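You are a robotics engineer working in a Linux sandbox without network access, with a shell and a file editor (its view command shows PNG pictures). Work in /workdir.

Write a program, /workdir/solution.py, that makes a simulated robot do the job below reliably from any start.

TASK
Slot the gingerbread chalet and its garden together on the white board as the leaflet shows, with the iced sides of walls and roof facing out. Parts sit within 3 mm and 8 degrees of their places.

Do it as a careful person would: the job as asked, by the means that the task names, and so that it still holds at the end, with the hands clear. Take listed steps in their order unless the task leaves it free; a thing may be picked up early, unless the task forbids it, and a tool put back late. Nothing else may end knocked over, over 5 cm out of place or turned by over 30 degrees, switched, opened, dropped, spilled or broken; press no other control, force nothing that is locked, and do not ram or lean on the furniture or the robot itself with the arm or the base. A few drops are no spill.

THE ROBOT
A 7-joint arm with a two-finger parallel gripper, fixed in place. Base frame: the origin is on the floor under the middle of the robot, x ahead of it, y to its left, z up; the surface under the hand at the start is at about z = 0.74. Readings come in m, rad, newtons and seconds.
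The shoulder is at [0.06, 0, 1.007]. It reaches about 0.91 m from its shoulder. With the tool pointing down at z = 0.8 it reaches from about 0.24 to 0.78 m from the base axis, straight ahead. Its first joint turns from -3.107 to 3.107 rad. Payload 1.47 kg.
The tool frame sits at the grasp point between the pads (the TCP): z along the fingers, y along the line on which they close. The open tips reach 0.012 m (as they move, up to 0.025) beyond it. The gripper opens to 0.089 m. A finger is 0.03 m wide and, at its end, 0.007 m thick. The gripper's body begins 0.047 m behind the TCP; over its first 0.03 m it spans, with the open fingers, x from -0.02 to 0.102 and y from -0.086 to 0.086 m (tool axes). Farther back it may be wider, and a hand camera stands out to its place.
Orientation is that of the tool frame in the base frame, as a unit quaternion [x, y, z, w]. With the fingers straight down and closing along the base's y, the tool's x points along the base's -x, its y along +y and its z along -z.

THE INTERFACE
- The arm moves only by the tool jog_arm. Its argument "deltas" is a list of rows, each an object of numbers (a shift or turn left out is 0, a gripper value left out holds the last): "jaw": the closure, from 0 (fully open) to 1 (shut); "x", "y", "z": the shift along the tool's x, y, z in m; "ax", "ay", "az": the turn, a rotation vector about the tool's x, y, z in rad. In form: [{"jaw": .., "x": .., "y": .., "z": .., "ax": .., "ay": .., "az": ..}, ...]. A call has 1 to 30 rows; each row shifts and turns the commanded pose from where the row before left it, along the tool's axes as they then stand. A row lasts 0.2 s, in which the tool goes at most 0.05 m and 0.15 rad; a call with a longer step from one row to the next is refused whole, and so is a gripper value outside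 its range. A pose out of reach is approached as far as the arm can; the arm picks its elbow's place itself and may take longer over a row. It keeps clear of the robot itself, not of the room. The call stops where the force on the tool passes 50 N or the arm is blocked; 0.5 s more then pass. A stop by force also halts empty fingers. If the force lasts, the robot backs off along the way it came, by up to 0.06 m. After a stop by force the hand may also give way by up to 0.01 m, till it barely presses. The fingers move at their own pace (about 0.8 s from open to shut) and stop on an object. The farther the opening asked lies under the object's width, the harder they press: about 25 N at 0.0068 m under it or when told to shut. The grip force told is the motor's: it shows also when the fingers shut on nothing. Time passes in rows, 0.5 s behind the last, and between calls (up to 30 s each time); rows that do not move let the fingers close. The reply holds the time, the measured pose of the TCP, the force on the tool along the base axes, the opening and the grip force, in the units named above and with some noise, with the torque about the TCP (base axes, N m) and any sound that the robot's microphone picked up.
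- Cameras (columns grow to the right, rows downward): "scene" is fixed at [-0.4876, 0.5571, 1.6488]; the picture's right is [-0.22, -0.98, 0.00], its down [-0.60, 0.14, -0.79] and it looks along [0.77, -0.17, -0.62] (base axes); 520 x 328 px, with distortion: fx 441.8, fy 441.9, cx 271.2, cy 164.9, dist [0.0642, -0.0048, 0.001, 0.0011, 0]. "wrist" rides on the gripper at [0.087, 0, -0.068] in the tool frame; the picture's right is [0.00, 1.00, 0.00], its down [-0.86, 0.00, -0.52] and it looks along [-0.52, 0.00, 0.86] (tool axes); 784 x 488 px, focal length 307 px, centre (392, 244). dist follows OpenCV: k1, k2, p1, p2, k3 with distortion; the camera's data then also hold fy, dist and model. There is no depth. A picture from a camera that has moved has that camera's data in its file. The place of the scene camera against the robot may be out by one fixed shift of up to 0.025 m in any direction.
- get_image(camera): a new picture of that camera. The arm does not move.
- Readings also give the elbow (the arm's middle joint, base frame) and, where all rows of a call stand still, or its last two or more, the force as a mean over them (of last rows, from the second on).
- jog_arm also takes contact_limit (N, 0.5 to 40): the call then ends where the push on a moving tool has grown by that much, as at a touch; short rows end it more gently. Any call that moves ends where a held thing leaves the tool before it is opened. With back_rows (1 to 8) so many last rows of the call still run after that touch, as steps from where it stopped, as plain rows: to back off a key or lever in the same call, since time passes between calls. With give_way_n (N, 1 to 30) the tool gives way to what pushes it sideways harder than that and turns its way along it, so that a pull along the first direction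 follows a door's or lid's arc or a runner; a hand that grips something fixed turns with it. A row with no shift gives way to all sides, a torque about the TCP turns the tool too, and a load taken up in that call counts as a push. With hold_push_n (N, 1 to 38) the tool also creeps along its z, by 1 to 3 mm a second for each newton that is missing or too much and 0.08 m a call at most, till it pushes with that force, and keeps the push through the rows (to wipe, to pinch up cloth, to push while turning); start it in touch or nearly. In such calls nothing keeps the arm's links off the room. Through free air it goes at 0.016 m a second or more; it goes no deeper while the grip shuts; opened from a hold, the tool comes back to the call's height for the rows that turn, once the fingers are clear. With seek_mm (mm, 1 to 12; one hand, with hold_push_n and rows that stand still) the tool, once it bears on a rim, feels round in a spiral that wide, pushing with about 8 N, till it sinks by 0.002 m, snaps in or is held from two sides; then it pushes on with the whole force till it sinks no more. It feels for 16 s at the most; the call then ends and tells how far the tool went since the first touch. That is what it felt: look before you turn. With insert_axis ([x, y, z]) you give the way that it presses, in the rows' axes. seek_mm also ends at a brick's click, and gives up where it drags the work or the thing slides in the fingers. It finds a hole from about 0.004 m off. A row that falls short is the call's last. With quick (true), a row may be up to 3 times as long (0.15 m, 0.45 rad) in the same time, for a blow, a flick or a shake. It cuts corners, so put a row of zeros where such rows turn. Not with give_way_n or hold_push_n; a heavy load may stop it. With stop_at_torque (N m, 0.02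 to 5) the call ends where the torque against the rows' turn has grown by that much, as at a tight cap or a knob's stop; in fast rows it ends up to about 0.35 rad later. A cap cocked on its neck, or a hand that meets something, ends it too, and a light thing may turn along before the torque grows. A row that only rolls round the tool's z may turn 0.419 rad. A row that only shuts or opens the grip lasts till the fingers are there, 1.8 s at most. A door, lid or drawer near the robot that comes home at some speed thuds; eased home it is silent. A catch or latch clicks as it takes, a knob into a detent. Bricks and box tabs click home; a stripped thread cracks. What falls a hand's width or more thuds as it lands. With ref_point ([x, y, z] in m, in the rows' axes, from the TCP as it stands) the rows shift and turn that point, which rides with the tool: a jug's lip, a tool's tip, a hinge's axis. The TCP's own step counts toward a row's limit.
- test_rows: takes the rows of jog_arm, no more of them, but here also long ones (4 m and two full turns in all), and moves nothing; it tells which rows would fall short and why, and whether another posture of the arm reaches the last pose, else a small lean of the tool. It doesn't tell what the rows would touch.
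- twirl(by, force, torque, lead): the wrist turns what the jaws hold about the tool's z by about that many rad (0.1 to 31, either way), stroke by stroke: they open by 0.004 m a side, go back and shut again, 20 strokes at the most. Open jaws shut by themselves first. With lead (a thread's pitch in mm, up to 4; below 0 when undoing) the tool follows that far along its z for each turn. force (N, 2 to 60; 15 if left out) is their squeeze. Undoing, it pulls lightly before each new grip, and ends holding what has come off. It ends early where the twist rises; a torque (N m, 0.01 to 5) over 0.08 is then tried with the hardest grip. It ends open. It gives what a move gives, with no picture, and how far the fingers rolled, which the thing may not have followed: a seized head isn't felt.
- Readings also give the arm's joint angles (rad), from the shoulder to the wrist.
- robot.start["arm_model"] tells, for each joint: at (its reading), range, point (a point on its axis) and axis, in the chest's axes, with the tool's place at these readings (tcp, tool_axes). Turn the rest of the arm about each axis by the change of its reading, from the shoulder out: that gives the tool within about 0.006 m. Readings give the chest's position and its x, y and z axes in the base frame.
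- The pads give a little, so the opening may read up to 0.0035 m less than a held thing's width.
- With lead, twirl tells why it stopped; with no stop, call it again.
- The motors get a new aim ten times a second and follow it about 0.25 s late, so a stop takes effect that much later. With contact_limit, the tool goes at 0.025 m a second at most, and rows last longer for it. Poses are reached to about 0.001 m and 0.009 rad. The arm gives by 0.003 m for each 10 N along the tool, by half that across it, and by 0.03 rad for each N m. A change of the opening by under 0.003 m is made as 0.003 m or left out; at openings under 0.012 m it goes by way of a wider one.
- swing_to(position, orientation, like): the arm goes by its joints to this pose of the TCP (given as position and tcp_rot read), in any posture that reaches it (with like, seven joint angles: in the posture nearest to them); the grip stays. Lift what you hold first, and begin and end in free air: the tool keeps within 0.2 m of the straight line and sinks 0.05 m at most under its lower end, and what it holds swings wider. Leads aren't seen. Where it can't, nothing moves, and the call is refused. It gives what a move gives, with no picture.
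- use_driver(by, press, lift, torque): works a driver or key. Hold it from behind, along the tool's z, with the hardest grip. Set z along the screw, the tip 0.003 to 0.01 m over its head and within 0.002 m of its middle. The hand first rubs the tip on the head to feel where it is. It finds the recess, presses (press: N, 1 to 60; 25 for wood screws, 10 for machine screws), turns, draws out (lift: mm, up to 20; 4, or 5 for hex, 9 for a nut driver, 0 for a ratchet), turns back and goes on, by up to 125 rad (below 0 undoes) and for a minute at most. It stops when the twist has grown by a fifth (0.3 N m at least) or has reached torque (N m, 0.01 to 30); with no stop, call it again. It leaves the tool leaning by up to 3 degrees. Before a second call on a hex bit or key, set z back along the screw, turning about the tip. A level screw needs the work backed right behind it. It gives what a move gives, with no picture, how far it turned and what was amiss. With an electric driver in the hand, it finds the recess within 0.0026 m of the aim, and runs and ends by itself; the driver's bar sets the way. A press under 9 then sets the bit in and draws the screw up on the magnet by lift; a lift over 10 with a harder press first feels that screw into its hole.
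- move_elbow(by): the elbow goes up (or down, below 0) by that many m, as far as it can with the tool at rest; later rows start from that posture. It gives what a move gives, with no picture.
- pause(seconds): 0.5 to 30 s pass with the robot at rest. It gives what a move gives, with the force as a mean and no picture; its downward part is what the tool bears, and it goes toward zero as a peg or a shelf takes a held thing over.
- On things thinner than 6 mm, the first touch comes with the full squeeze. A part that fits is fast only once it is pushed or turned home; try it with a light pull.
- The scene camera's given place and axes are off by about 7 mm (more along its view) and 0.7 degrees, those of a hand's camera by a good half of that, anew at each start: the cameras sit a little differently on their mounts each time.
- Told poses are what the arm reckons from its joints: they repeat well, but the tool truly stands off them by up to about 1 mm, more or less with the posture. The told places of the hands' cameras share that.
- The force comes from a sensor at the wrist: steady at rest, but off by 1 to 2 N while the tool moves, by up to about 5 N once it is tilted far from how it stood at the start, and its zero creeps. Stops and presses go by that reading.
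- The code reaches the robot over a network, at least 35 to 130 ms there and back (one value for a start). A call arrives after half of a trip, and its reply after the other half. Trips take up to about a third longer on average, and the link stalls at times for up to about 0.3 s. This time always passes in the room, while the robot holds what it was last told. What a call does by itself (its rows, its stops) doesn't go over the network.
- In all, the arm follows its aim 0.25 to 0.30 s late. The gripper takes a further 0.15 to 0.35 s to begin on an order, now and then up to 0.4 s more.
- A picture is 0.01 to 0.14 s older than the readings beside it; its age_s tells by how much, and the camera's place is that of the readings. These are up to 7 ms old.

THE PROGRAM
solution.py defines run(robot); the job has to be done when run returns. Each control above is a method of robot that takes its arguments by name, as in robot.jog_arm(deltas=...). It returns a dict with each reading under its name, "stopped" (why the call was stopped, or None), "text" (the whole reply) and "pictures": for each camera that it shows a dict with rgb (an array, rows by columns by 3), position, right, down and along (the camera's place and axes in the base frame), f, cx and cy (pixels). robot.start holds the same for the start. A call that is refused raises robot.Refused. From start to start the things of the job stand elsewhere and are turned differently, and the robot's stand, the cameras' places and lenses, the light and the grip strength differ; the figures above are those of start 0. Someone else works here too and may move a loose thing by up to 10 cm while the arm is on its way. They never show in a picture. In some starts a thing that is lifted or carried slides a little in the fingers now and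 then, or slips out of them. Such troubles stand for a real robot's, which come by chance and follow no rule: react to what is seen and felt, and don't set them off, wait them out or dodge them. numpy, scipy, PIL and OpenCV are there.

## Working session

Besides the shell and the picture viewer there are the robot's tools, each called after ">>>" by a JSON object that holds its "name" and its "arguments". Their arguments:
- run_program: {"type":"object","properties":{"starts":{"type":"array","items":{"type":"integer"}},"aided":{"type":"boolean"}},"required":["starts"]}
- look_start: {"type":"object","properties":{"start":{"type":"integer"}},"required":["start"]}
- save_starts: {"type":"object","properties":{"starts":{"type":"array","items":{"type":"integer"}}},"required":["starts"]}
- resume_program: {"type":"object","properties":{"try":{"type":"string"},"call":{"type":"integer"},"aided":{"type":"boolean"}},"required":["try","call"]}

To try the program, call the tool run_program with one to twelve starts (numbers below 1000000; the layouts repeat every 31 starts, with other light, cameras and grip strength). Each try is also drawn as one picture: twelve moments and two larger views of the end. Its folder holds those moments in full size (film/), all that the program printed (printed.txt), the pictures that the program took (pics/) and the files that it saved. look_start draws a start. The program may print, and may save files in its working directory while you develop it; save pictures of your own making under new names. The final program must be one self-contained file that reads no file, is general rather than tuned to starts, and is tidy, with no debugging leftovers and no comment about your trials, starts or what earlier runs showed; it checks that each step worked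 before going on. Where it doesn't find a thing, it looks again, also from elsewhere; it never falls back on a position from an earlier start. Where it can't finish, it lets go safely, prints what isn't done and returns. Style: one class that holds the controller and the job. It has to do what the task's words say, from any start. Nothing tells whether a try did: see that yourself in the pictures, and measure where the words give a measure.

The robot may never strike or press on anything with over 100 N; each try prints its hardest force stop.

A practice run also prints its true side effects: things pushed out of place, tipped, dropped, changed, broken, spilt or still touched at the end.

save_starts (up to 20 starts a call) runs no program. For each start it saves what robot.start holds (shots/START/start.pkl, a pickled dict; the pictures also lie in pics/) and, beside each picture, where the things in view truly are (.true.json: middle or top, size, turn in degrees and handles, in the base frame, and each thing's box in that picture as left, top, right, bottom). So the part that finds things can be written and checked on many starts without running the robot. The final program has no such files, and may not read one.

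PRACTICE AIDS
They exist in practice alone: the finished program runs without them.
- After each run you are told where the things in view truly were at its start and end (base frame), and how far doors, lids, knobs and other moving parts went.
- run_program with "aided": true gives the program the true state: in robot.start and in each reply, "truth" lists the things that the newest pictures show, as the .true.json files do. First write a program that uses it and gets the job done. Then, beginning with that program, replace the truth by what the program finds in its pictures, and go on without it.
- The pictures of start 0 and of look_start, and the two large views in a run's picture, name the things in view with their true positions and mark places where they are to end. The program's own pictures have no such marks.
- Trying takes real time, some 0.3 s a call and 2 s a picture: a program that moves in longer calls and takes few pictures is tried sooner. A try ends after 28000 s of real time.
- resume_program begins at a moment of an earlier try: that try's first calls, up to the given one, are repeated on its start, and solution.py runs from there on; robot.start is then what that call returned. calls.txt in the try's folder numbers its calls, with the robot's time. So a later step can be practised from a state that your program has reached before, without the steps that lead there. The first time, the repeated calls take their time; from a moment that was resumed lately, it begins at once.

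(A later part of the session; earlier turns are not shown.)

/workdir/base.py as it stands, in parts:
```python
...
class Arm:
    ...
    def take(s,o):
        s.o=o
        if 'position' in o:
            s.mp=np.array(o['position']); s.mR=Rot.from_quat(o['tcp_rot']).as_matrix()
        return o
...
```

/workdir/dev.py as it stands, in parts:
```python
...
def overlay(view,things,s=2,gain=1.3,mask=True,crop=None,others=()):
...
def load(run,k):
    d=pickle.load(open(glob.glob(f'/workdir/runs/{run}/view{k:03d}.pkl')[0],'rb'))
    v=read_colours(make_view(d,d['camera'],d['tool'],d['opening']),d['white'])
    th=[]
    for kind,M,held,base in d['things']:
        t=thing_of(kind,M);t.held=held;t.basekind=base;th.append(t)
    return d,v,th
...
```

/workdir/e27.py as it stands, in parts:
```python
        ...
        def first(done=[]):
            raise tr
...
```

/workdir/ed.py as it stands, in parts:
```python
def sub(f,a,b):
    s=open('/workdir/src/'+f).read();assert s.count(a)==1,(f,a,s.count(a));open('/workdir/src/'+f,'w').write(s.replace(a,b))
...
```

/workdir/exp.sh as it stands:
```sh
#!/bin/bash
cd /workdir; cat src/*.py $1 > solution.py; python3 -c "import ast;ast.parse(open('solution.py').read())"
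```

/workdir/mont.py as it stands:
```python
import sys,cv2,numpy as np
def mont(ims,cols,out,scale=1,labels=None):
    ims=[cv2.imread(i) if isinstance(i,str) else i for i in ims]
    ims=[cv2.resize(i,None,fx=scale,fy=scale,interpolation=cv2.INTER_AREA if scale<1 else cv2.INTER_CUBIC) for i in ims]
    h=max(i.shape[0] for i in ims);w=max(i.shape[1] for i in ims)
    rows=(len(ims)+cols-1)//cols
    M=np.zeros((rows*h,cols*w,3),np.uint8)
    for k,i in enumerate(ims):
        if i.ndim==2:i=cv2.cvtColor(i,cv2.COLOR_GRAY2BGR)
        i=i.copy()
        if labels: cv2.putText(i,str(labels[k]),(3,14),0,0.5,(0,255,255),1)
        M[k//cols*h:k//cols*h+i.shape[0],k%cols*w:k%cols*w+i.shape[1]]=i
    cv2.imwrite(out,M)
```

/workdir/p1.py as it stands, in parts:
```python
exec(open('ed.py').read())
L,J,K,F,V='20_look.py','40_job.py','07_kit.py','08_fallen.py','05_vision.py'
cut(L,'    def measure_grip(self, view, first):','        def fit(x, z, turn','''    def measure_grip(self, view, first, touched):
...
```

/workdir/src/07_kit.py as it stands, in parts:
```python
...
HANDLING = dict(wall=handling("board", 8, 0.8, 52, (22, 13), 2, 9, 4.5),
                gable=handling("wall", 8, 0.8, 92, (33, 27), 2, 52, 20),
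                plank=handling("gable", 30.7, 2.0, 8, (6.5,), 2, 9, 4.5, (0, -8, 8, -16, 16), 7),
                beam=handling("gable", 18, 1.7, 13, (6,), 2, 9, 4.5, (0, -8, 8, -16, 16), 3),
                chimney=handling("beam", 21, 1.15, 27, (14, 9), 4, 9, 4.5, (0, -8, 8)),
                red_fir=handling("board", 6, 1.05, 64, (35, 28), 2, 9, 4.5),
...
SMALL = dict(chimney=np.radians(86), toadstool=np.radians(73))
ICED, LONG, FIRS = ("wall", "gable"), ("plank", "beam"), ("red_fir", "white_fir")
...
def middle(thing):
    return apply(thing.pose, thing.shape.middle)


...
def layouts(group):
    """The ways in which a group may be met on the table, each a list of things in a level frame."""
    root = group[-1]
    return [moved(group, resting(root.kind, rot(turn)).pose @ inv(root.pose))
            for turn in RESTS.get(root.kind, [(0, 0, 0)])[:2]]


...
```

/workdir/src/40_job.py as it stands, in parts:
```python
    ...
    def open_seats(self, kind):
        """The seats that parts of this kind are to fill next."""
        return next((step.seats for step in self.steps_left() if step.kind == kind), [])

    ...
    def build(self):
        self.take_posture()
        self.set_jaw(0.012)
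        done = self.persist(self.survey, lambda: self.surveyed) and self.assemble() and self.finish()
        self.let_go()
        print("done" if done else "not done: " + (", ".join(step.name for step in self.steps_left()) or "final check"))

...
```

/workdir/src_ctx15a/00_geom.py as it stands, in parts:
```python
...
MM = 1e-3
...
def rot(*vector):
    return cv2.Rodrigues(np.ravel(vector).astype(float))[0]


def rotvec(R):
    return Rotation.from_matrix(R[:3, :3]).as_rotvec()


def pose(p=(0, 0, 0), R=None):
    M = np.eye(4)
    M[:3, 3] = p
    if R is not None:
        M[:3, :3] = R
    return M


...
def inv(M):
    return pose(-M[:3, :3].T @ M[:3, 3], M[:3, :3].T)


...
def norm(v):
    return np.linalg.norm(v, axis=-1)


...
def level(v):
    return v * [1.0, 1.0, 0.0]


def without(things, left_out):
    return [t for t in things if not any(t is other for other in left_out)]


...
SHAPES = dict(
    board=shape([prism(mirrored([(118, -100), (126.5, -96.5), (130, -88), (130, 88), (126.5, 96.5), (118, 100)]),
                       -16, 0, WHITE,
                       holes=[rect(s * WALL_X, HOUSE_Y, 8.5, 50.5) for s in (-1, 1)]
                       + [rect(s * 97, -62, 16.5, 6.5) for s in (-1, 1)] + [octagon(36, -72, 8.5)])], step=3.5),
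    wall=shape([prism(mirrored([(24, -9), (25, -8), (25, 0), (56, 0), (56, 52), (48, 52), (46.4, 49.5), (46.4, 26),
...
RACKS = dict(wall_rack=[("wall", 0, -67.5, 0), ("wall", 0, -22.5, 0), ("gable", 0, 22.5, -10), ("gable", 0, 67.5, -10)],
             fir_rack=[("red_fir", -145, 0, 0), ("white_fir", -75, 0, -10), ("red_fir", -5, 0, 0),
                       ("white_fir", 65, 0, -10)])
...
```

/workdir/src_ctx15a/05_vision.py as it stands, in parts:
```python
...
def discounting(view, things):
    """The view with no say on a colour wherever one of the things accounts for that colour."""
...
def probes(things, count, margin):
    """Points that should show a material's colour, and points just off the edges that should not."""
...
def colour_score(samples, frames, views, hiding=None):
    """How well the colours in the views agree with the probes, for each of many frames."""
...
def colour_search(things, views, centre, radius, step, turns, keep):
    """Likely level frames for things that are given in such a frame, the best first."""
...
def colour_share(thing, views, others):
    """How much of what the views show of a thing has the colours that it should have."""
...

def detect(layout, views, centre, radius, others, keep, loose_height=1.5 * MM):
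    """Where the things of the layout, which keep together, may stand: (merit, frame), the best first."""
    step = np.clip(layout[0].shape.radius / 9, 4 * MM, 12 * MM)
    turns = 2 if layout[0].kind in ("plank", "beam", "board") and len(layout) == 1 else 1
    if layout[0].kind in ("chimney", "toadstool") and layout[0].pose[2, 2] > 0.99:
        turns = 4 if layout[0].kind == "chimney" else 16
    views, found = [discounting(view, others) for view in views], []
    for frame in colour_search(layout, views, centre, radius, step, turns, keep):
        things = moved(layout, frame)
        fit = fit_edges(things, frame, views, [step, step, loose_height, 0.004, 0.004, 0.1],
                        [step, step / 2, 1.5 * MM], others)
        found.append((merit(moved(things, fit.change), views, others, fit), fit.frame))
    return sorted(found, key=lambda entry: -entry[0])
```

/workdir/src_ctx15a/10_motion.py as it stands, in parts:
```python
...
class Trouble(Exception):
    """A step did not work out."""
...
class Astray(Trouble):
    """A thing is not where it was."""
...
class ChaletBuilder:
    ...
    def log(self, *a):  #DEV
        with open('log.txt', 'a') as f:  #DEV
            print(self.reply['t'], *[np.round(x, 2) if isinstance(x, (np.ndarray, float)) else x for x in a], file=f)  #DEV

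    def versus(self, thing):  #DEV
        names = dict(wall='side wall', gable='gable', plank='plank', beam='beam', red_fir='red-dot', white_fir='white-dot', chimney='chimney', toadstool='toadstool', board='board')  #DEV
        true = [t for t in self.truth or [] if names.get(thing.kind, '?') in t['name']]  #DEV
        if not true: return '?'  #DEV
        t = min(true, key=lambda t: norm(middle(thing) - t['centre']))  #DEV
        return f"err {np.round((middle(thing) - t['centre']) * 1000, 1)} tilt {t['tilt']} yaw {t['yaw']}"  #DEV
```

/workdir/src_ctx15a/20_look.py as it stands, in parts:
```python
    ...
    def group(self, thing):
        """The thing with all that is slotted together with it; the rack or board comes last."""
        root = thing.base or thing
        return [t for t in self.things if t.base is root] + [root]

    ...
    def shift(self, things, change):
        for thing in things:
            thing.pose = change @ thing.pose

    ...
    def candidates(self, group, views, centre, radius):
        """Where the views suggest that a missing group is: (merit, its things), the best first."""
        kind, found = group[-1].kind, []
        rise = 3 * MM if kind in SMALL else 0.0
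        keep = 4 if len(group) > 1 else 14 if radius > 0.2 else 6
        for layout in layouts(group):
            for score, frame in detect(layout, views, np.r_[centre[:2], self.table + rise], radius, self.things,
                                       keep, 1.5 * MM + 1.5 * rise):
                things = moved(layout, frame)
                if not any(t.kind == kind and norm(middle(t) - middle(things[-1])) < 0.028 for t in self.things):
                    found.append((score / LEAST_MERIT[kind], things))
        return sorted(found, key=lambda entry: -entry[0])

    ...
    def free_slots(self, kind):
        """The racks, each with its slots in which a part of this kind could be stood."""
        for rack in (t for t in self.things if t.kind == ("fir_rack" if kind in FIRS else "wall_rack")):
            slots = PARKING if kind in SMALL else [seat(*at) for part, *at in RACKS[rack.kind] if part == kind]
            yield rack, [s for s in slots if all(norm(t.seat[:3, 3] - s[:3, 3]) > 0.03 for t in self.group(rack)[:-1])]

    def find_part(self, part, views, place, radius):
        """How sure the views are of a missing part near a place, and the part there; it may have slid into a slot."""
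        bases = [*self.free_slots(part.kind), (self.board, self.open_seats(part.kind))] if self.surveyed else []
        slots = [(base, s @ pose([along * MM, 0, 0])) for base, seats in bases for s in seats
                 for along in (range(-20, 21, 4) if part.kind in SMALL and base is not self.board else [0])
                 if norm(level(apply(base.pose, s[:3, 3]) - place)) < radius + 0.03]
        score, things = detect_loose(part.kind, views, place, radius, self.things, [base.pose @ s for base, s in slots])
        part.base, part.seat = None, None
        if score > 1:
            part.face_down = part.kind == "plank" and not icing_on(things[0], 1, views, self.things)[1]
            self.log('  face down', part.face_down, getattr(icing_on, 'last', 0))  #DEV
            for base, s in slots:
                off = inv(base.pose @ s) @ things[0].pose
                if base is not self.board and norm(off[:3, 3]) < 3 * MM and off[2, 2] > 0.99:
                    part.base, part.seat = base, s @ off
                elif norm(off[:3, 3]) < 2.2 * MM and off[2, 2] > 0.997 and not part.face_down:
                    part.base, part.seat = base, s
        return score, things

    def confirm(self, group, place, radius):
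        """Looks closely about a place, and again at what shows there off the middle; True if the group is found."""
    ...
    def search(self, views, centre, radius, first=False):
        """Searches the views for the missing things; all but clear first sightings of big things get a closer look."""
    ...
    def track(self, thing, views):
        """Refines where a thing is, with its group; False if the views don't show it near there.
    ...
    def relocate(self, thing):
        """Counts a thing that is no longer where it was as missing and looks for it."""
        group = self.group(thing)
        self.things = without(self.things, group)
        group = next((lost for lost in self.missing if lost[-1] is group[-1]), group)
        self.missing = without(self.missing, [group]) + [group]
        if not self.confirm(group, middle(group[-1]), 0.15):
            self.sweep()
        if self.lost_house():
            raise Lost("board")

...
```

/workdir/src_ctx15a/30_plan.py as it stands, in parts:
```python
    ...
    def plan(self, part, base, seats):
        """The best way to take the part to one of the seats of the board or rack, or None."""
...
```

```bash
cd /workdir && export OMP_NUM_THREADS=1 OPENBLAS_NUM_THREADS=1; python3 - <<'EOF'
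from dev import *
ims=[]
for k in (111,112,113,114,115,116):
    d,v,th=load('059_start400',k)
    if k==112: keep=[t for t in th if t.kind in('wall_rack','chimney')]
    ims.append(overlay(v,[t for t in th if t.kind in('wall_rack','chimney')] or keep,1,1.3,mask=False))
mont(ims,2,'/workdir/v/a.png',1,labels=[111,112,113,114,115,116])
EOF
sed -n 40,148p src/05_vision.py
```

```text
    return free


def in_sight(view, points, things):
    """Which of the points the view shows, with these things in the way."""
    return pixels(view.seen, project(view, points)[0]) & unhidden(view.camera[:3, 3], points, things)


def visible_edges(view, things, others=()):
    """Samples of the edges that the view shows: point, direction, and the outward normal if on an outline."""
    eye = view.camera[:3, 3]
    e = np.vstack([t.shape.edges @ t.pose[:3, :3].T + np.outer([1, 0, 0, 0], t.pose[:3, 3]) for t in things])
    sight = unit(eye - e[:, 0])
    front = (sight[:, None] * e[:, 2:]).sum(2) > 0
    outline, normal, corner = front[:, 0] != front[:, 1], np.cross(sight, e[:, 1]), e[:, 2] + e[:, 3]
    keep = (outline | (front.all(1) & ((e[:, 2] * e[:, 3]).sum(1) < 0.6))) & (norm(normal) > 0.25)
    keep[keep] = in_sight(view, (e[:, 0] + 0.1 * MM * corner)[keep], list(things) + list(others))
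    outward = unit(normal) * (np.sign((normal * corner).sum(1)) * outline)[:, None]
    return e[keep, 0], e[keep, 1], outward[keep]


def edge_matches(view, points, directions, width):
    """The strongest colour steps across each edge, within a width in metres or a few pixels."""
    uv, depth = project(view, points)
    along = unit(project(view, points + 0.1 * MM * directions)[0] - uv)
    across = along[:, ::-1] * [-1, 1]
    reach = float(np.clip(width * view.f / np.median(depth), 2.0, 30.0))
    steps = np.arange(-np.ceil(reach) - 1, np.ceil(reach) + 1.1, 0.5)
    line = uv[:, None] + steps[:, None] * across[:, None]
    profile = sum(cv2.remap(view.smooth, (line + s * along[:, None]).astype(np.float32), None, cv2.INTER_CUBIC)
                  for s in (-1.0, 0.0, 1.0)) / 3
    change = profile[:, 2:] - profile[:, :-2]
    grey = change.mean(2)
    slope = np.sqrt(grey ** 2 + 2 * ((change - grey[..., None]) ** 2).sum(2))
    a, b, c = slope[:, :-2], slope[:, 1:-1], slope[:, 2:]
    strength = b / (profile[:, 2:-2].mean(2) + 40) * (b > a) * (b >= c) * pixels(view.seen, line[:, 2:-2])
    offset = steps[2:-2] + 0.25 * (a - c) / np.minimum(a - 2 * b + c, -1e-6)
    best = np.argsort(-strength, 1)[:, :4]
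    strength, offset = np.take_along_axis(strength, best, 1), np.take_along_axis(offset, best, 1)
    return Record(across=across, reach=reach, weight=np.clip((strength - 0.025) / 0.1, 0, 1),
                  found=(uv * across).sum(1)[:, None] + np.clip(offset, -99, 99))


def moved(things, change):
    return [thing_of(t.kind, change @ t.pose) for t in things]


def fit_edges(things, frame, views, spread, widths, others=()):
    """Moves the things together with a frame until their edges lie on those in the views.

    The spread says how far each of the frame's six coordinates is expected to be off.  Outlines may look
    a little swollen or shrunk, which must not be taken for nearness."""
    now, swell, stiffness = frame, 0.0, np.diag(np.r_[spread, 0.3 * MM] ** -2.0)
    information, hits = stiffness, []
    for width in widths:
        sets = []
        for view in views:
            points, directions, outward = visible_edges(view, moved(things, now @ inv(frame)), others)
            if len(points) >= 8:
                sorts = np.c_[norm(outward) > 0, np.abs(directions @ now[:3, 1]) > 0.7]
                match = edge_matches(view, points + swell * outward, directions, width)
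                sets.append((view, apply(inv(now), points), outward @ now[:3, :3], sorts, match))
        for narrowing in (0.6, 0.5, 0.4, 0.3, 0.25, 0.25):
            information, pull, hits = stiffness.copy(), -stiffness @ np.r_[untwist(inv(frame) @ now), swell], []
            for view, local, side, sorts, match in sets:
                uv, depth = project(view, apply(now, local + swell * side))
                miss = match.found - (uv * match.across).sum(1)[:, None]
                sigma = max(narrowing * match.reach, 0.55)
                weight = match.weight * np.exp(-0.5 * (miss / sigma) ** 2)
                hits.append(np.c_[weight.max(1) > 0.1, sorts])
                weight /= (weight.sum(1, keepdims=True) + 0.25) * sigma ** 2 * 4
                slope = np.c_[view.f * match.across, -((uv - view.centre) * match.across).sum(1)] / depth[:, None]
                slope = slope @ view.camera[:3, :3].T @ now[:3, :3]
                slope = np.c_[slope, np.cross(local, slope), (slope * side).sum(1)]
                information += slope.T @ (slope * weight.sum(1)[:, None])
                pull += slope.T @ (weight * miss).sum(1)
            step = np.linalg.solve(information, pull)
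            now, swell = now @ twist(step[:6]), swell + step[6]
    hit, outline, crosswise = np.vstack(hits + [np.zeros((0, 3), bool)]).T
    return Record(frame=now, change=now @ inv(frame), covariance=np.linalg.inv(information)[:6, :6],
                  swell=swell,  #DEV
                  count=int(outline.sum()), support=hit[outline].sum() / (outline.sum() + 3),
                  crosswise=hit[crosswise].sum() / (crosswise.sum() + 1))


def hand_eye(sightings, board):
    """The camera's error on its mount and the board's pose, from (told camera, fit of the board) pairs."""
    wobble = np.diag(np.square([0.5 * MM] * 3 + [0.002] * 3))
    weights = [np.linalg.cholesky(np.linalg.inv(fit.covariance + wobble)).T for _, fit in sightings]

    def misfit(x):
        rows = [w @ untwist(inv(told @ twist(x[:6]) @ fit.seen) @ board @ twist(x[6:]))
                for w, (told, fit) in zip(weights, sightings)]
        return np.r_[np.concatenate(rows), x[:3] / 0.01, x[3:6] / 0.02, x[9:11] / 0.001]

    x = least_squares(misfit, np.zeros(12), loss="soft_l1", f_scale=2.0, x_scale=MM).x
    return twist(x[:6]), board @ twist(x[6:]), np.abs(misfit(x)[:-8]).reshape(-1, 6).max(1)


def chroma(rgb):
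    tone = np.log(rgb + 5.0)
    return tone[..., :2] - tone[..., 1:]


def white_of(view):
    """The tint of the brightest things in a view that holds the board."""
    blue = view.smooth[..., 2]
    return np.median(chroma(view.smooth[blue >= np.percentile(blue, 92)]), 0)
```

View /workdir/v/a.png

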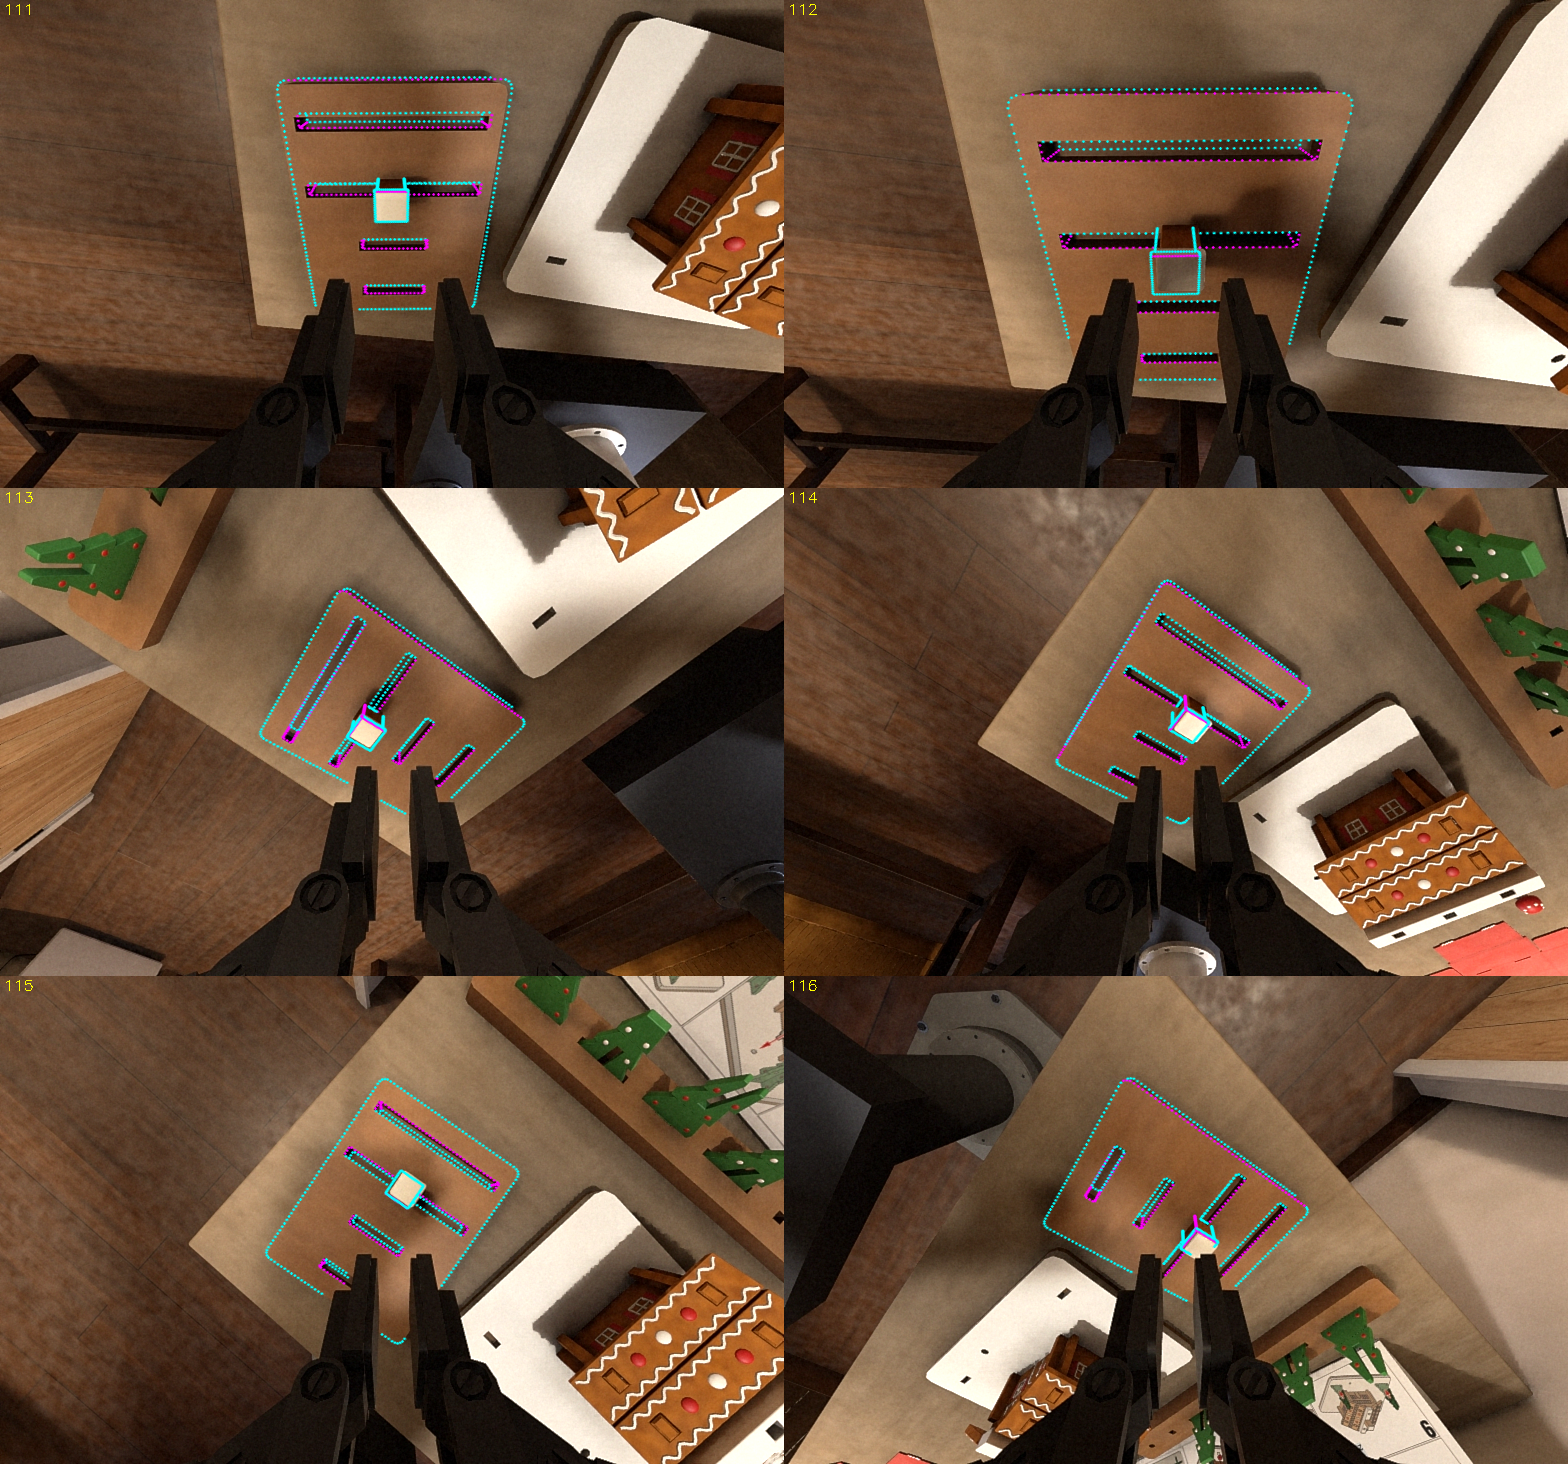

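```bash
cd /workdir && export OMP_NUM_THREADS=1 OPENBLAS_NUM_THREADS=1; cat runs/*/printed.txt | grep "not where\|in sight" | sort | uniq -c; python3 - <<'EOF'
from ed import *
sub('05_vision.py','''def detect(layout, views, centre, radius, others, keep, loose_height=1.5 * MM):
    """Where the things of the layout, which keep together, may stand: (merit, frame), the best first."""
''','''def detect(layout, views, centre, radius, others, keep, loose_height, hints=()):
    """Where the things of the layout, which keep together, may stand: (merit, frame), the best first.

    The frames given as hints are tried along with those that the colours suggest."""
''')
sub('05_vision.py',"    for frame in colour_search(layout, views, centre, radius, step, turns, keep):","    for frame in [*hints, *colour_search(layout, views, centre, radius, step, turns, keep)]:")
sub('20_look.py','''        keep = 4 if len(group) > 1 else 14 if radius > 0.2 else 6
        for layout in layouts(group):
            for score, frame in detect(layout, views, np.r_[centre[:2], self.table + rise], radius, self.things,
                                       keep, 1.5 * MM + 1.5 * rise):
''','''        keep = 4 if len(group) > 1 else 14 if radius > 0.2 else 6
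        was_here = kind not in HANDLING and self.surveyed and norm(level(middle(group[-1]) - centre)) < radius
        for layout in layouts(group):
            for score, frame in detect(layout, views, np.r_[centre[:2], self.table + rise], radius, self.things, keep,
                                       1.5 * MM + 1.5 * rise, [group[-1].pose @ inv(layout[-1].pose)] * int(was_here)):
''')
sub('20_look.py','''        bases = [*self.free_slots(part.kind), (self.board, self.open_seats(part.kind))] if self.surveyed else []
''','''        for rack in (t for t in self.things if t.kind in RACKS and norm(level(middle(t) - place)) < 0.13):
            self.track(rack, views)
        bases = [*self.free_slots(part.kind), (self.board, self.open_seats(part.kind))] if self.surveyed else []
''')
EOF
grep -n "detect(" src/*.py; cat > t95.py <<'EOF'
from dev import *
run='059_start400'
def st(T):
    f=min(glob.glob(f'runs/{run}/state*.pkl'),key=lambda f:abs(float(f.split('state')[1][:-4])-T))
    me=ChaletBuilder.__new__(ChaletBuilder);vars(me).update(pickle.load(open(f,'rb')));me.log=lambda *a:print('   ',*[np.round(x,2) if isinstance(x,(np.ndarray,float)) else x for x in a]);return me
view=lambda k:load(run,k)[1]
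me=st(1205.6);c=[t for t in me.things if t.kind=='chimney'][0]
me.track(c,[view(111)]);g=me.group(c);me.things=without(me.things,g);t=time.time()
print([(round(s,2),middle(th[-1])) for s,th in me.candidates(g,[view(k) for k in range(113,117)],middle(g[-1]),.15)],time.time()-t)
me=st(1205.6);c=[t for t in me.things if t.kind=='chimney'][0];me.things=without(me.things,[c])
s,th=me.find_part(c,[view(k) for k in range(107,111)],np.r_[middle(c)[:2],me.table],.04);c.pose=th[0].pose;me.things.append(c);print(s,c.base.kind)
for k in(111,112): print(me.track(c,[view(k)]),me.versus(c))
EOF
python3 t95.py
```

```text
      1     raise Trouble("the board is not where it was seen")
      2     raise Trouble(f"the {base.kind} is not where it was")
      2 <run_path>.Trouble: the board is not where it was
      1 <run_path>.Trouble: the board is not where it was seen
      6 no beam was in sight
      9 no chimney is in sight
      6 no chimney was in sight
      1 no red_fir is in sight
     24 no red_fir was in sight
      7 no toadstool was in sight
      2 no white_fir is in sight
      6 no white_fir was in sight
     11 the beam is not where it was
      4 the board is not where it was
     35 the chimney is not where it was
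      8 the fir_rack is not where it was
     51 the plank is not where it was
     31 the red_fir is not where it was
     17 the toadstool is not where it was
      2 the wall_rack is not where it was
     14 the white_fir is not where it was
src/05_vision.py:314:def detect(layout, views, centre, radius, others, keep, loose_height, hints=()):
src/20_look.py:64:            for score, frame in detect([resting("board")], [read_colours(view, white_of(view))],
src/20_look.py:76:                for score, frame in detect(layout, [view], place, 0.15, [], 3, 0.01)[:1]:
src/20_look.py:135:            for score, frame in detect(layout, views, np.r_[centre[:2], self.table + rise], radius, self.things, keep,
    track wall_rack [-1.92 -2.07 -0.34 -1.9   1.32  2.18] 435 0.77 0.74 True
[(np.float64(1.49), array([0.39, 0.31, 0.75])), (np.float64(0.47), array([0.42, 0.29, 0.75])), (np.float64(0.44), array([0.42, 0.29, 0.75])), (np.float64(0.35), array([0.44, 0.31, 0.75])), (np.float64(0.16), array([0.44, 0.31, 0.75]))] 4.710760116577148
    track wall_rack [-2.3  -1.84 -0.02 -0.22  1.39  1.36] 1295 0.95 0.8 True
      face down False 0
1.300445492662474 wall_rack
    track wall_rack [ 0.41 -0.17 -0.01  1.02  1.04  0.55] 434 0.98 0.89 True
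True err [-0.1 -1.  -0.2] tilt 0 yaw -82.0
    track wall_rack [-0.03  0.12  0.03 -0.48  2.29 -0.86] 381 0.96 0.88 True
True err [ 0.  -1.  -0.1] tilt 0 yaw -82.0
```

```bash
cd /workdir && export OMP_NUM_THREADS=1 OPENBLAS_NUM_THREADS=1; grep -H "confirm \(fir_rack\|wall_rack\|board\)" runs/0[3-5]*/log.txt | grep -v 059_ | cut -c1-110 | head -20; cat > t96.py <<'EOF'
from dev import *
import re,os
def parked():
    out=[]
    for f in sorted(glob.glob('runs/0[3-5]*/log.txt')):
        last=0
        for l in open(f):
            w=l.split()
            if len(w)==3 and w[1]=='view': last=int(w[2])
            if re.search(r'confirm (chimney|toadstool).*wall_rack$',l.strip()) and os.path.exists(f[:-7]+f'view{last+1:03d}.pkl') and os.path.exists(f[:-7]+f'view{last-3:03d}.pkl'):
                out.append((f.split('/')[1],last));break
    return out
if __name__=='__main__':
  P=parked()
  for run,last in P[int(sys.argv[1])::2]:
    V=[load(run,k)[1] for k in range(last-3,last+1)];th=load(run,last+1)[2]
    rack=[t for t in th if t.kind=='wall_rack'][0];g=[t for t in th if t.basekind=='wall_rack']+[rack]
    me=ChaletBuilder.__new__(ChaletBuilder);me.things=without(th,g);me.table=th[0].pose[2,3]-.0165 if th[0].kind=='board' else .74;me.surveyed=True
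    true=rack.pose;me.shift(g,pose(middle(rack)+[.05,-.06,0],rot(0,0,.3))@pose(-middle(rack)));t=time.time()
    c=me.candidates(g,V,middle(rack),.15)
    print(run,[x.kind[:2] for x in g],[(round(float(s),2),round(norm(x[-1].pose[:3,3]-true[:3,3])*1000),round(norm(rotvec(inv(true)@x[-1].pose))*57)) for s,x in c[:2]],round(time.time()-t),flush=True)
EOF
(python3 t96.py 0 > o1.txt 2>&1 & python3 t96.py 1 > o2.txt 2>&1; wait); cat o1.txt o2.txt | sort
```

```text
runs/031_start155/log.txt:63.2   confirm wall_rack 1.54 [0.23 0.47 0.75] [0. 0. 1.] ? None
runs/048_start335/log.txt:1432.5   confirm fir_rack 1.31 [0.42 0.57 0.75] [-0.    0.02  1.  ] ? None
runs/048_start335/log.txt:1575.2   confirm fir_rack 1.0 [0.42 0.57 0.75] [0.   0.02 1.  ] ? None
runs/048_start335/log.txt:1621.8   confirm fir_rack 0.68 [0.33 0.67 0.75] [0.   0.02 1.  ] ? None
runs/048_start335/log.txt:1659.1   confirm fir_rack 0.6 [0.33 0.67 0.75] [0.   0.02 1.  ] ? None
runs/048_start335/log.txt:1756.6   confirm fir_rack 0.06 [0.36 0.55 0.75] [-0. -0.  1.] ? None
runs/048_start335/log.txt:1790.9   confirm fir_rack 0.0 None None None None
runs/048_start335/log.txt:1820.9   confirm fir_rack 0.0 None None None None
runs/048_start335/log.txt:1855.1   confirm fir_rack 0.0 None None None None
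runs/048_start335/log.txt:1893.0   confirm fir_rack 1.0 [0.42 0.57 0.75] [-0.    0.02  1.  ] ? None
runs/048_start335/log.txt:1925.0   confirm fir_rack 0.96 [0.42 0.57 0.75] [0.   0.02 1.  ] ? None
runs/048_start335/log.txt:1963.5   confirm fir_rack 0.98 [0.42 0.57 0.75] [-0.    0.02  1.  ] ? None
runs/048_start335/log.txt:2002.0   confirm fir_rack 0.59 [0.33 0.67 0.75] [-0.    0.02  1.  ] ? None
runs/048_start335/log.txt:2098.7   confirm fir_rack 0.08 [0.36 0.55 0.75] [0. 0. 1.] ? None
runs/048_start335/log.txt:2124.5   confirm fir_rack 0.0 None None None None
runs/048_start335/log.txt:2149.8   confirm fir_rack 0.0 None None None None
runs/048_start335/log.txt:2176.0   confirm fir_rack 0.0 None None None None
runs/048_start335/log.txt:2216.9   confirm fir_rack 1.04 [0.42 0.57 0.75] [-0.    0.02  1.  ] ? None
runs/048_start335/log.txt:2252.9   confirm fir_rack 1.07 [0.42 0.57 0.75] [0.   0.02 1.  ] ? None
runs/048_start335/log.txt:2302.5   confirm fir_rack 1.0 [0.42 0.57 0.75] [0.   0.02 1.  ] ? None
030_start127 ['ch', 'wa'] [(0.62, 32, 90), (0.29, 22, 57)] 6
030_start128 ['to', 'wa'] [(0.14, 46, 39), (0.13, 50, 43)] 2
030_start132 ['ch', 'wa'] [(0.2, 77, 70), (0.14, 63, 56)] 5
030_start133 ['ch', 'wa'] [(0.17, 82, 74), (0.14, 47, 42)] 6
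030_start142 ['ch', 'wa'] [(0.29, 90, 82), (0.27, 103, 98)] 5
030_start149 ['ch', 'wa'] [(0.36, 94, 89), (0.24, 104, 100)] 6
031_start156 ['to', 'wa'] [(0.1, 29, 90), (0.08, 29, 90)] 2
031_start160 ['ch', 'wa'] [(0.38, 95, 91), (0.3, 103, 102)] 4
031_start161 ['to', 'wa'] [(0.16, 40, 34), (0.14, 43, 37)] 2
031_start162 ['to', 'wa'] [(0.17, 29, 24), (0.15, 36, 31)] 2
031_start165 ['to', 'wa'] [(0.14, 42, 37), (0.1, 54, 47)] 2
031_start167 ['to', 'wa'] [(0.11, 58, 50), (0.11, 62, 54)] 3
031_start168 ['to', 'wa'] [(0.12, 77, 70), (0.11, 57, 50)] 2
031_start169 ['to', 'wa'] [(0.07, 28, 89), (0.04, 20, 89)] 3
031_start170 ['to', 'wa'] [(0.12, 48, 42), (0.11, 69, 61)] 2
031_start171 ['ch', 'wa'] [(0.17, 33, 29), (0.12, 45, 40)] 6
038_start149 ['ch', 'wa'] [(0.33, 97, 90), (0.21, 82, 74)] 5
038_start170 ['to', 'wa'] [(0.13, 48, 42), (0.11, 55, 49)] 2
038_start201 ['to', 'wa'] [(0.17, 49, 42), (0.11, 70, 62)] 2
038_start206 ['ch', 'wa'] [(0.19, 77, 69), (0.14, 64, 56)] 5
038_start211 ['ch', 'wa'] [(0.21, 71, 61), (0.18, 82, 73)] 5
039_start206 ['ch', 'wa'] [(0.16, 76, 68), (0.13, 52, 90)] 5
039_start211 ['ch', 'wa'] [(0.23, 84, 77), (0.21, 102, 98)] 5
039_start212 ['ch', 'wa'] [(0.19, 84, 77), (0.15, 70, 64)] 5
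039_start213 ['ch', 'wa'] [(0.52, 0, 179), (0.16, 3, 175)] 6
039_start214 ['ch', 'wa'] [(0.09, 8, 167), (0.06, 12, 159)] 5
048_start335 ['ch', 'wa'] [(0.24, 71, 63), (0.23, 103, 100)] 7
053_start366 ['ch', 'wa'] [(0.18, 74, 65), (0.18, 66, 58)] 7
057_start212 ['ch', 'wa'] [(0.2, 80, 74), (0.16, 44, 39)] 6
057_start335 ['ch', 'wa'] [(0.26, 102, 98), (0.25, 73, 65)] 6
057_start366 ['ch', 'wa'] [(0.31, 97, 90), (0.25, 102, 97)] 7
059_start382 ['to', 'wa'] [(0.15, 39, 34), (0.15, 43, 37)] 3
059_start400 ['ch', 'wa'] [(0.09, 4, 166), (0.08, 24, 160)] 7
```

```bash
cd /workdir && export OMP_NUM_THREADS=1 OPENBLAS_NUM_THREADS=1; cat > t97.py <<'EOF'
from t96 import *
print({k:(len(SHAPES[k].faces),int(SHAPES[k].outer.sum())) for k in('wall_rack','fir_rack','chimney','toadstool','wall','red_fir')})
for run,last in parked()[::3]:
    V=[load(run,k)[1] for k in range(last-3,last+1)];th=load(run,last+1)[2]
    rack=[t for t in th if t.kind=='wall_rack'][0];g=[t for t in th if t.basekind=='wall_rack']+[rack]
    S=[discounting(v,without(th,g)) for v in V];I=np.eye(4)[None]
    me=ChaletBuilder.__new__(ChaletBuilder);me.things=without(th,g);me.table=th[0].pose[2,3]-.0165;me.surveyed=False
    true=rack.pose
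    c=me.candidates([rack],V,middle(rack)+[.05,-.06,0],.15)
    print(run,'wood share %.2f score %.2f'%(colour_share(rack,V,without(th,[rack])),colour_score(probes([rack],200,.012),I,S)[0]),[(round(float(s),2),round(norm(x[-1].pose[:3,3]-true[:3,3])*1000),round(norm(rotvec(inv(true)@x[-1].pose))*57)) for s,x in c[:2]],flush=True)
EOF
python3 t97.py; sed -n 241,250p src/00_geom.py
```

```text
{'wall_rack': (1500, 444), 'fir_rack': (1286, 592), 'chimney': (642, 192), 'toadstool': (340, 380), 'wall': (928, 256), 'red_fir': (612, 130)}
030_start127 wood share 0.87 score 0.47 [(2.47, 0, 0), (1.56, 0, 179)]
030_start133 wood share 0.88 score 0.62 [(2.28, 1, 0), (1.41, 1, 179)]
031_start156 wood share 0.89 score 0.61 [(2.02, 1, 0), (1.2, 1, 179)]
031_start162 wood share 0.88 score 0.62 [(2.25, 1, 0), (1.37, 0, 179)]
031_start168 wood share 0.87 score 0.63 [(2.37, 0, 0), (1.42, 0, 179)]
031_start171 wood share 0.85 score 0.62 [(2.25, 0, 0), (1.41, 0, 179)]
038_start201 wood share 0.88 score 0.61 [(2.29, 1, 0), (1.45, 1, 179)]
039_start206 wood share 0.88 score 0.61 [(2.49, 1, 0), (1.66, 1, 179)]
039_start213 wood share 0.88 score 0.58 [(2.26, 0, 0), (1.4, 0, 179)]
053_start366 wood share 0.83 score 0.51 [(2.39, 1, 0), (1.58, 1, 179)]
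057_start366 wood share 0.89 score 0.52 [(2.15, 1, 0), (1.38, 0, 179)]
    wall_rack=shape([prism(rounded(140, 180, 6), -22, 0, WOOD,
                           holes=[rect(0, y, w, 8.5) for y, w in ((-67.5, 50.5), (-22.5, 50.5), (22.5, 120.5),
                                                                  (67.5, 120.5))])], step=3.5),
    fir_rack=shape([prism(rounded(400, 50, 6), -22, 0, WOOD,
                          holes=[rect(x, 0, w, 6.5) for x, w in ((-145, 16.5), (-75, 50.5), (-5, 16.5), (65, 50.5))]
                          + [rect(125, 0, 8.5, 8.5), octagon(170, 0, 8.5)])], step=3.5))
RACKS = dict(wall_rack=[("wall", 0, -67.5, 0), ("wall", 0, -22.5, 0), ("gable", 0, 22.5, -10), ("gable", 0, 67.5, -10)],
             fir_rack=[("red_fir", -145, 0, 0), ("white_fir", -75, 0, -10), ("red_fir", -5, 0, 0),
                       ("white_fir", 65, 0, -10)])
```

```bash
cd /workdir && export OMP_NUM_THREADS=1 OPENBLAS_NUM_THREADS=1; grep -n "def without" -A3 src/*.py; python3 - <<'EOF'
from ed import *
sub('20_look.py','''        """Counts a thing that is no longer where it was as missing and looks for it."""
''','''        """Counts a thing that is no longer where it was as missing and looks for it.

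        Small parts only stand loosely in a rack, so they are looked for by themselves, after the rack."""
''')
sub('20_look.py','''        self.missing = without(self.missing, [group]) + [group]
        if not self.confirm(group, middle(group[-1]), 0.15):
''','''        parked = [t for t in group if t.kind in SMALL and group[-1].kind in RACKS]
        groups = [without(group, parked)] + [[part] for part in parked]
        self.missing = without(self.missing, [group]) + groups
        if not all(self.confirm(lost, middle(lost[-1]), 0.15) for lost in groups):
''')
EOF
cat > t98.py <<'EOF'
# partly emptied racks: are they found again by colour alone?
from dev import *
import os
runs=[r.split('/')[1] for r in sorted(glob.glob('runs/05[379]*/log.txt'))+sorted(glob.glob('runs/039*/log.txt'))[:3]]
for run in runs[int(sys.argv[1])::2]:
    last=0;K={}
    for l in open(f'runs/{run}/log.txt'):
        w=l.split()
        if len(w)==3 and w[1]=='view': last=int(w[2])
        if len(w)>3 and w[1]=='track' and 'rack' in w[2]: K.setdefault(w[2],[]).append(last)
    for kind,ks in K.items():
      ks=sorted(set(ks))
      for k in ks[2:8:4]:
        if not os.path.exists(f'runs/{run}/view{k+1:03d}.pkl'): continue
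        d,v,_=load(run,k);th=load(run,k+1)[2]
        rack=[t for t in th if t.kind==kind][0];g=[t for t in th if t.basekind==kind]+[rack]
        me=ChaletBuilder.__new__(ChaletBuilder);me.things=without(th,g);me.table=th[0].pose[2,3]-.0165;me.surveyed=False;true=rack.pose
        c=me.candidates(g,[v],middle(rack)+[.05,-.06,0],.15)
        print(run,kind,len(g)-1,[(round(float(s),2),round(norm(x[-1].pose[:3,3]-true[:3,3])*1000),round(norm(rotvec(inv(true)@x[-1].pose))*57)) for s,x in c[:2]],flush=True)
EOF
(python3 t98.py 0 > o1.txt 2>&1 & python3 t98.py 1 > o2.txt 2>&1; wait); cat o1.txt o2.txt | sort -k2,3
```

```text
src/00_geom.py:74:def without(things, left_out):
src/00_geom.py-75-    return [t for t in things if not any(t is other for other in left_out)]
src/00_geom.py-76-
src/00_geom.py-77-
039_start206 fir_rack 1 [(1.06, 3, 3), (0.17, 125, 179)]
039_start211 fir_rack 1 [(2.25, 0, 0), (1.02, 3, 0)]
039_start212 fir_rack 1 [(2.79, 1, 0), (2.79, 1, 0)]
057_start212 fir_rack 1 [(2.14, 0, 0), (2.07, 0, 0)]
057_start335 fir_rack 1 [(2.47, 0, 0), (2.45, 0, 0)]
057_start364 fir_rack 1 [(2.43, 0, 0), (2.42, 0, 0)]
057_start366 fir_rack 1 [(2.22, 0, 0), (2.16, 0, 0)]
039_start206 fir_rack 3 [(2.4, 0, 0), (2.36, 0, 0)]
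039_start211 fir_rack 3 [(2.07, 3, 0), (2.05, 3, 0)]
039_start212 fir_rack 3 [(2.47, 0, 0), (1.87, 10, 179)]
057_start212 fir_rack 3 [(2.47, 0, 0), (2.46, 0, 0)]
057_start335 fir_rack 3 [(2.64, 1, 0), (2.64, 1, 0)]
057_start364 fir_rack 3 [(2.27, 0, 0), (0.3, 4, 0)]
057_start366 fir_rack 3 [(1.88, 3, 0), (1.88, 3, 0)]
039_start206 wall_rack 1 [(2.71, 0, 0), (0.23, 28, 0)]
039_start211 wall_rack 1 [(1.52, 0, 0), (0.03, 51, 6)]
039_start212 wall_rack 1 [(2.8, 0, 0), (0.34, 16, 0)]
053_start366 wall_rack 1 [(1.46, 0, 0), (-0.01, 34, 0)]
057_start212 wall_rack 1 [(2.81, 0, 0), (0.36, 14, 0)]
057_start335 wall_rack 1 [(2.64, 0, 0), (0.36, 14, 0)]
057_start364 wall_rack 1 [(2.54, 0, 0), (0.58, 45, 179)]
057_start366 wall_rack 1 [(1.7, 0, 0), (0.36, 18, 0)]
059_start382 wall_rack 1 [(2.69, 0, 0), (0.24, 34, 0)]
059_start400 wall_rack 1 [(2.25, 0, 0), (0.24, 135, 179)]
039_start206 wall_rack 3 [(0.57, 2, 2), (0.36, 46, 178)]
039_start211 wall_rack 3 [(2.22, 0, 0), (0.36, 45, 179)]
039_start212 wall_rack 3 [(2.74, 0, 0), (0.55, 45, 179)]
053_start366 wall_rack 3 [(2.32, 0, 0), (0.37, 45, 179)]
057_start212 wall_rack 3 [(2.74, 0, 0), (0.53, 45, 179)]
057_start335 wall_rack 3 [(2.64, 0, 0), (0.23, 53, 179)]
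057_start364 wall_rack 3 [(2.7, 0, 0), (0.26, 51, 172)]
057_start366 wall_rack 3 [(0.19, 55, 179), (0.18, 53, 179)]
059_start382 wall_rack 3 [(0.15, 54, 170), (0.13, 66, 146)]
059_start400 wall_rack 3 [(0.52, 45, 179), (0.48, 3, 2)]
```

```bash
cd /workdir && cat > e28.py <<'EOF'


class Tester(ChaletBuilder):
    """Raises one made-up trouble in each step, to practise the recovery."""
    fault = None

    def carry(self, plan):
        if not hasattr(self, 'had'):
            self.had = []
            self.rng = np.random.default_rng(int(self.board.pose[0, 3] * 1e7))
        kind = plan.take.part.kind
        key = (kind, plan.base.kind, sum(t.kind == kind and t.base is self.board for t in self.things))
        self.fault = None
        if key not in self.had:
            self.had.append(key)
            ways = ['track', 'clasp', 'seat', 'nogo', 'secure'] + ['loose'] * (kind in LONG or kind in SMALL)
            if kind in SMALL and plan.take.part.base is not None: ways = ['track']
            self.fault = str(self.rng.choice(ways))
        super().carry(plan)

    def due(self, name):
        if self.fault == name:
            self.fault = None
            self.log('FAULT', name)
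            return True

    def track(self, thing, views):
        return not self.due('track') and super().track(thing, views)

    def clasp(self, part, width):
        if self.due('clasp'):
            part.base, part.seat = None, None
            raise Astray(part)
        super().clasp(part, width)

    def measure_seat(self, view, kind, base, place):
        if self.due('seat') or self.held is None and self.due('secure'):
            raise Astray(base)
        return super().measure_seat(view, kind, base, place)

    def creep(self, *a, **k):
        if self.held is not None and self.due('nogo'):
            raise Trouble(f'the {self.held.kind} does not go in')
        return super().creep(*a, **k)

    def secure(self, part):
        if self.due('loose'):
            part.base, part.seat = None, None
            raise Astray(part)
        super().secure(part)


def run(robot):
    Tester(robot).build()
EOF
./exp.sh e28.py; rm -rf src_ctx16a; cp -r src src_ctx16a; df -h /workdir | tail -1
```

```text
/dev/vda        252G   27G   55G  33% /
```

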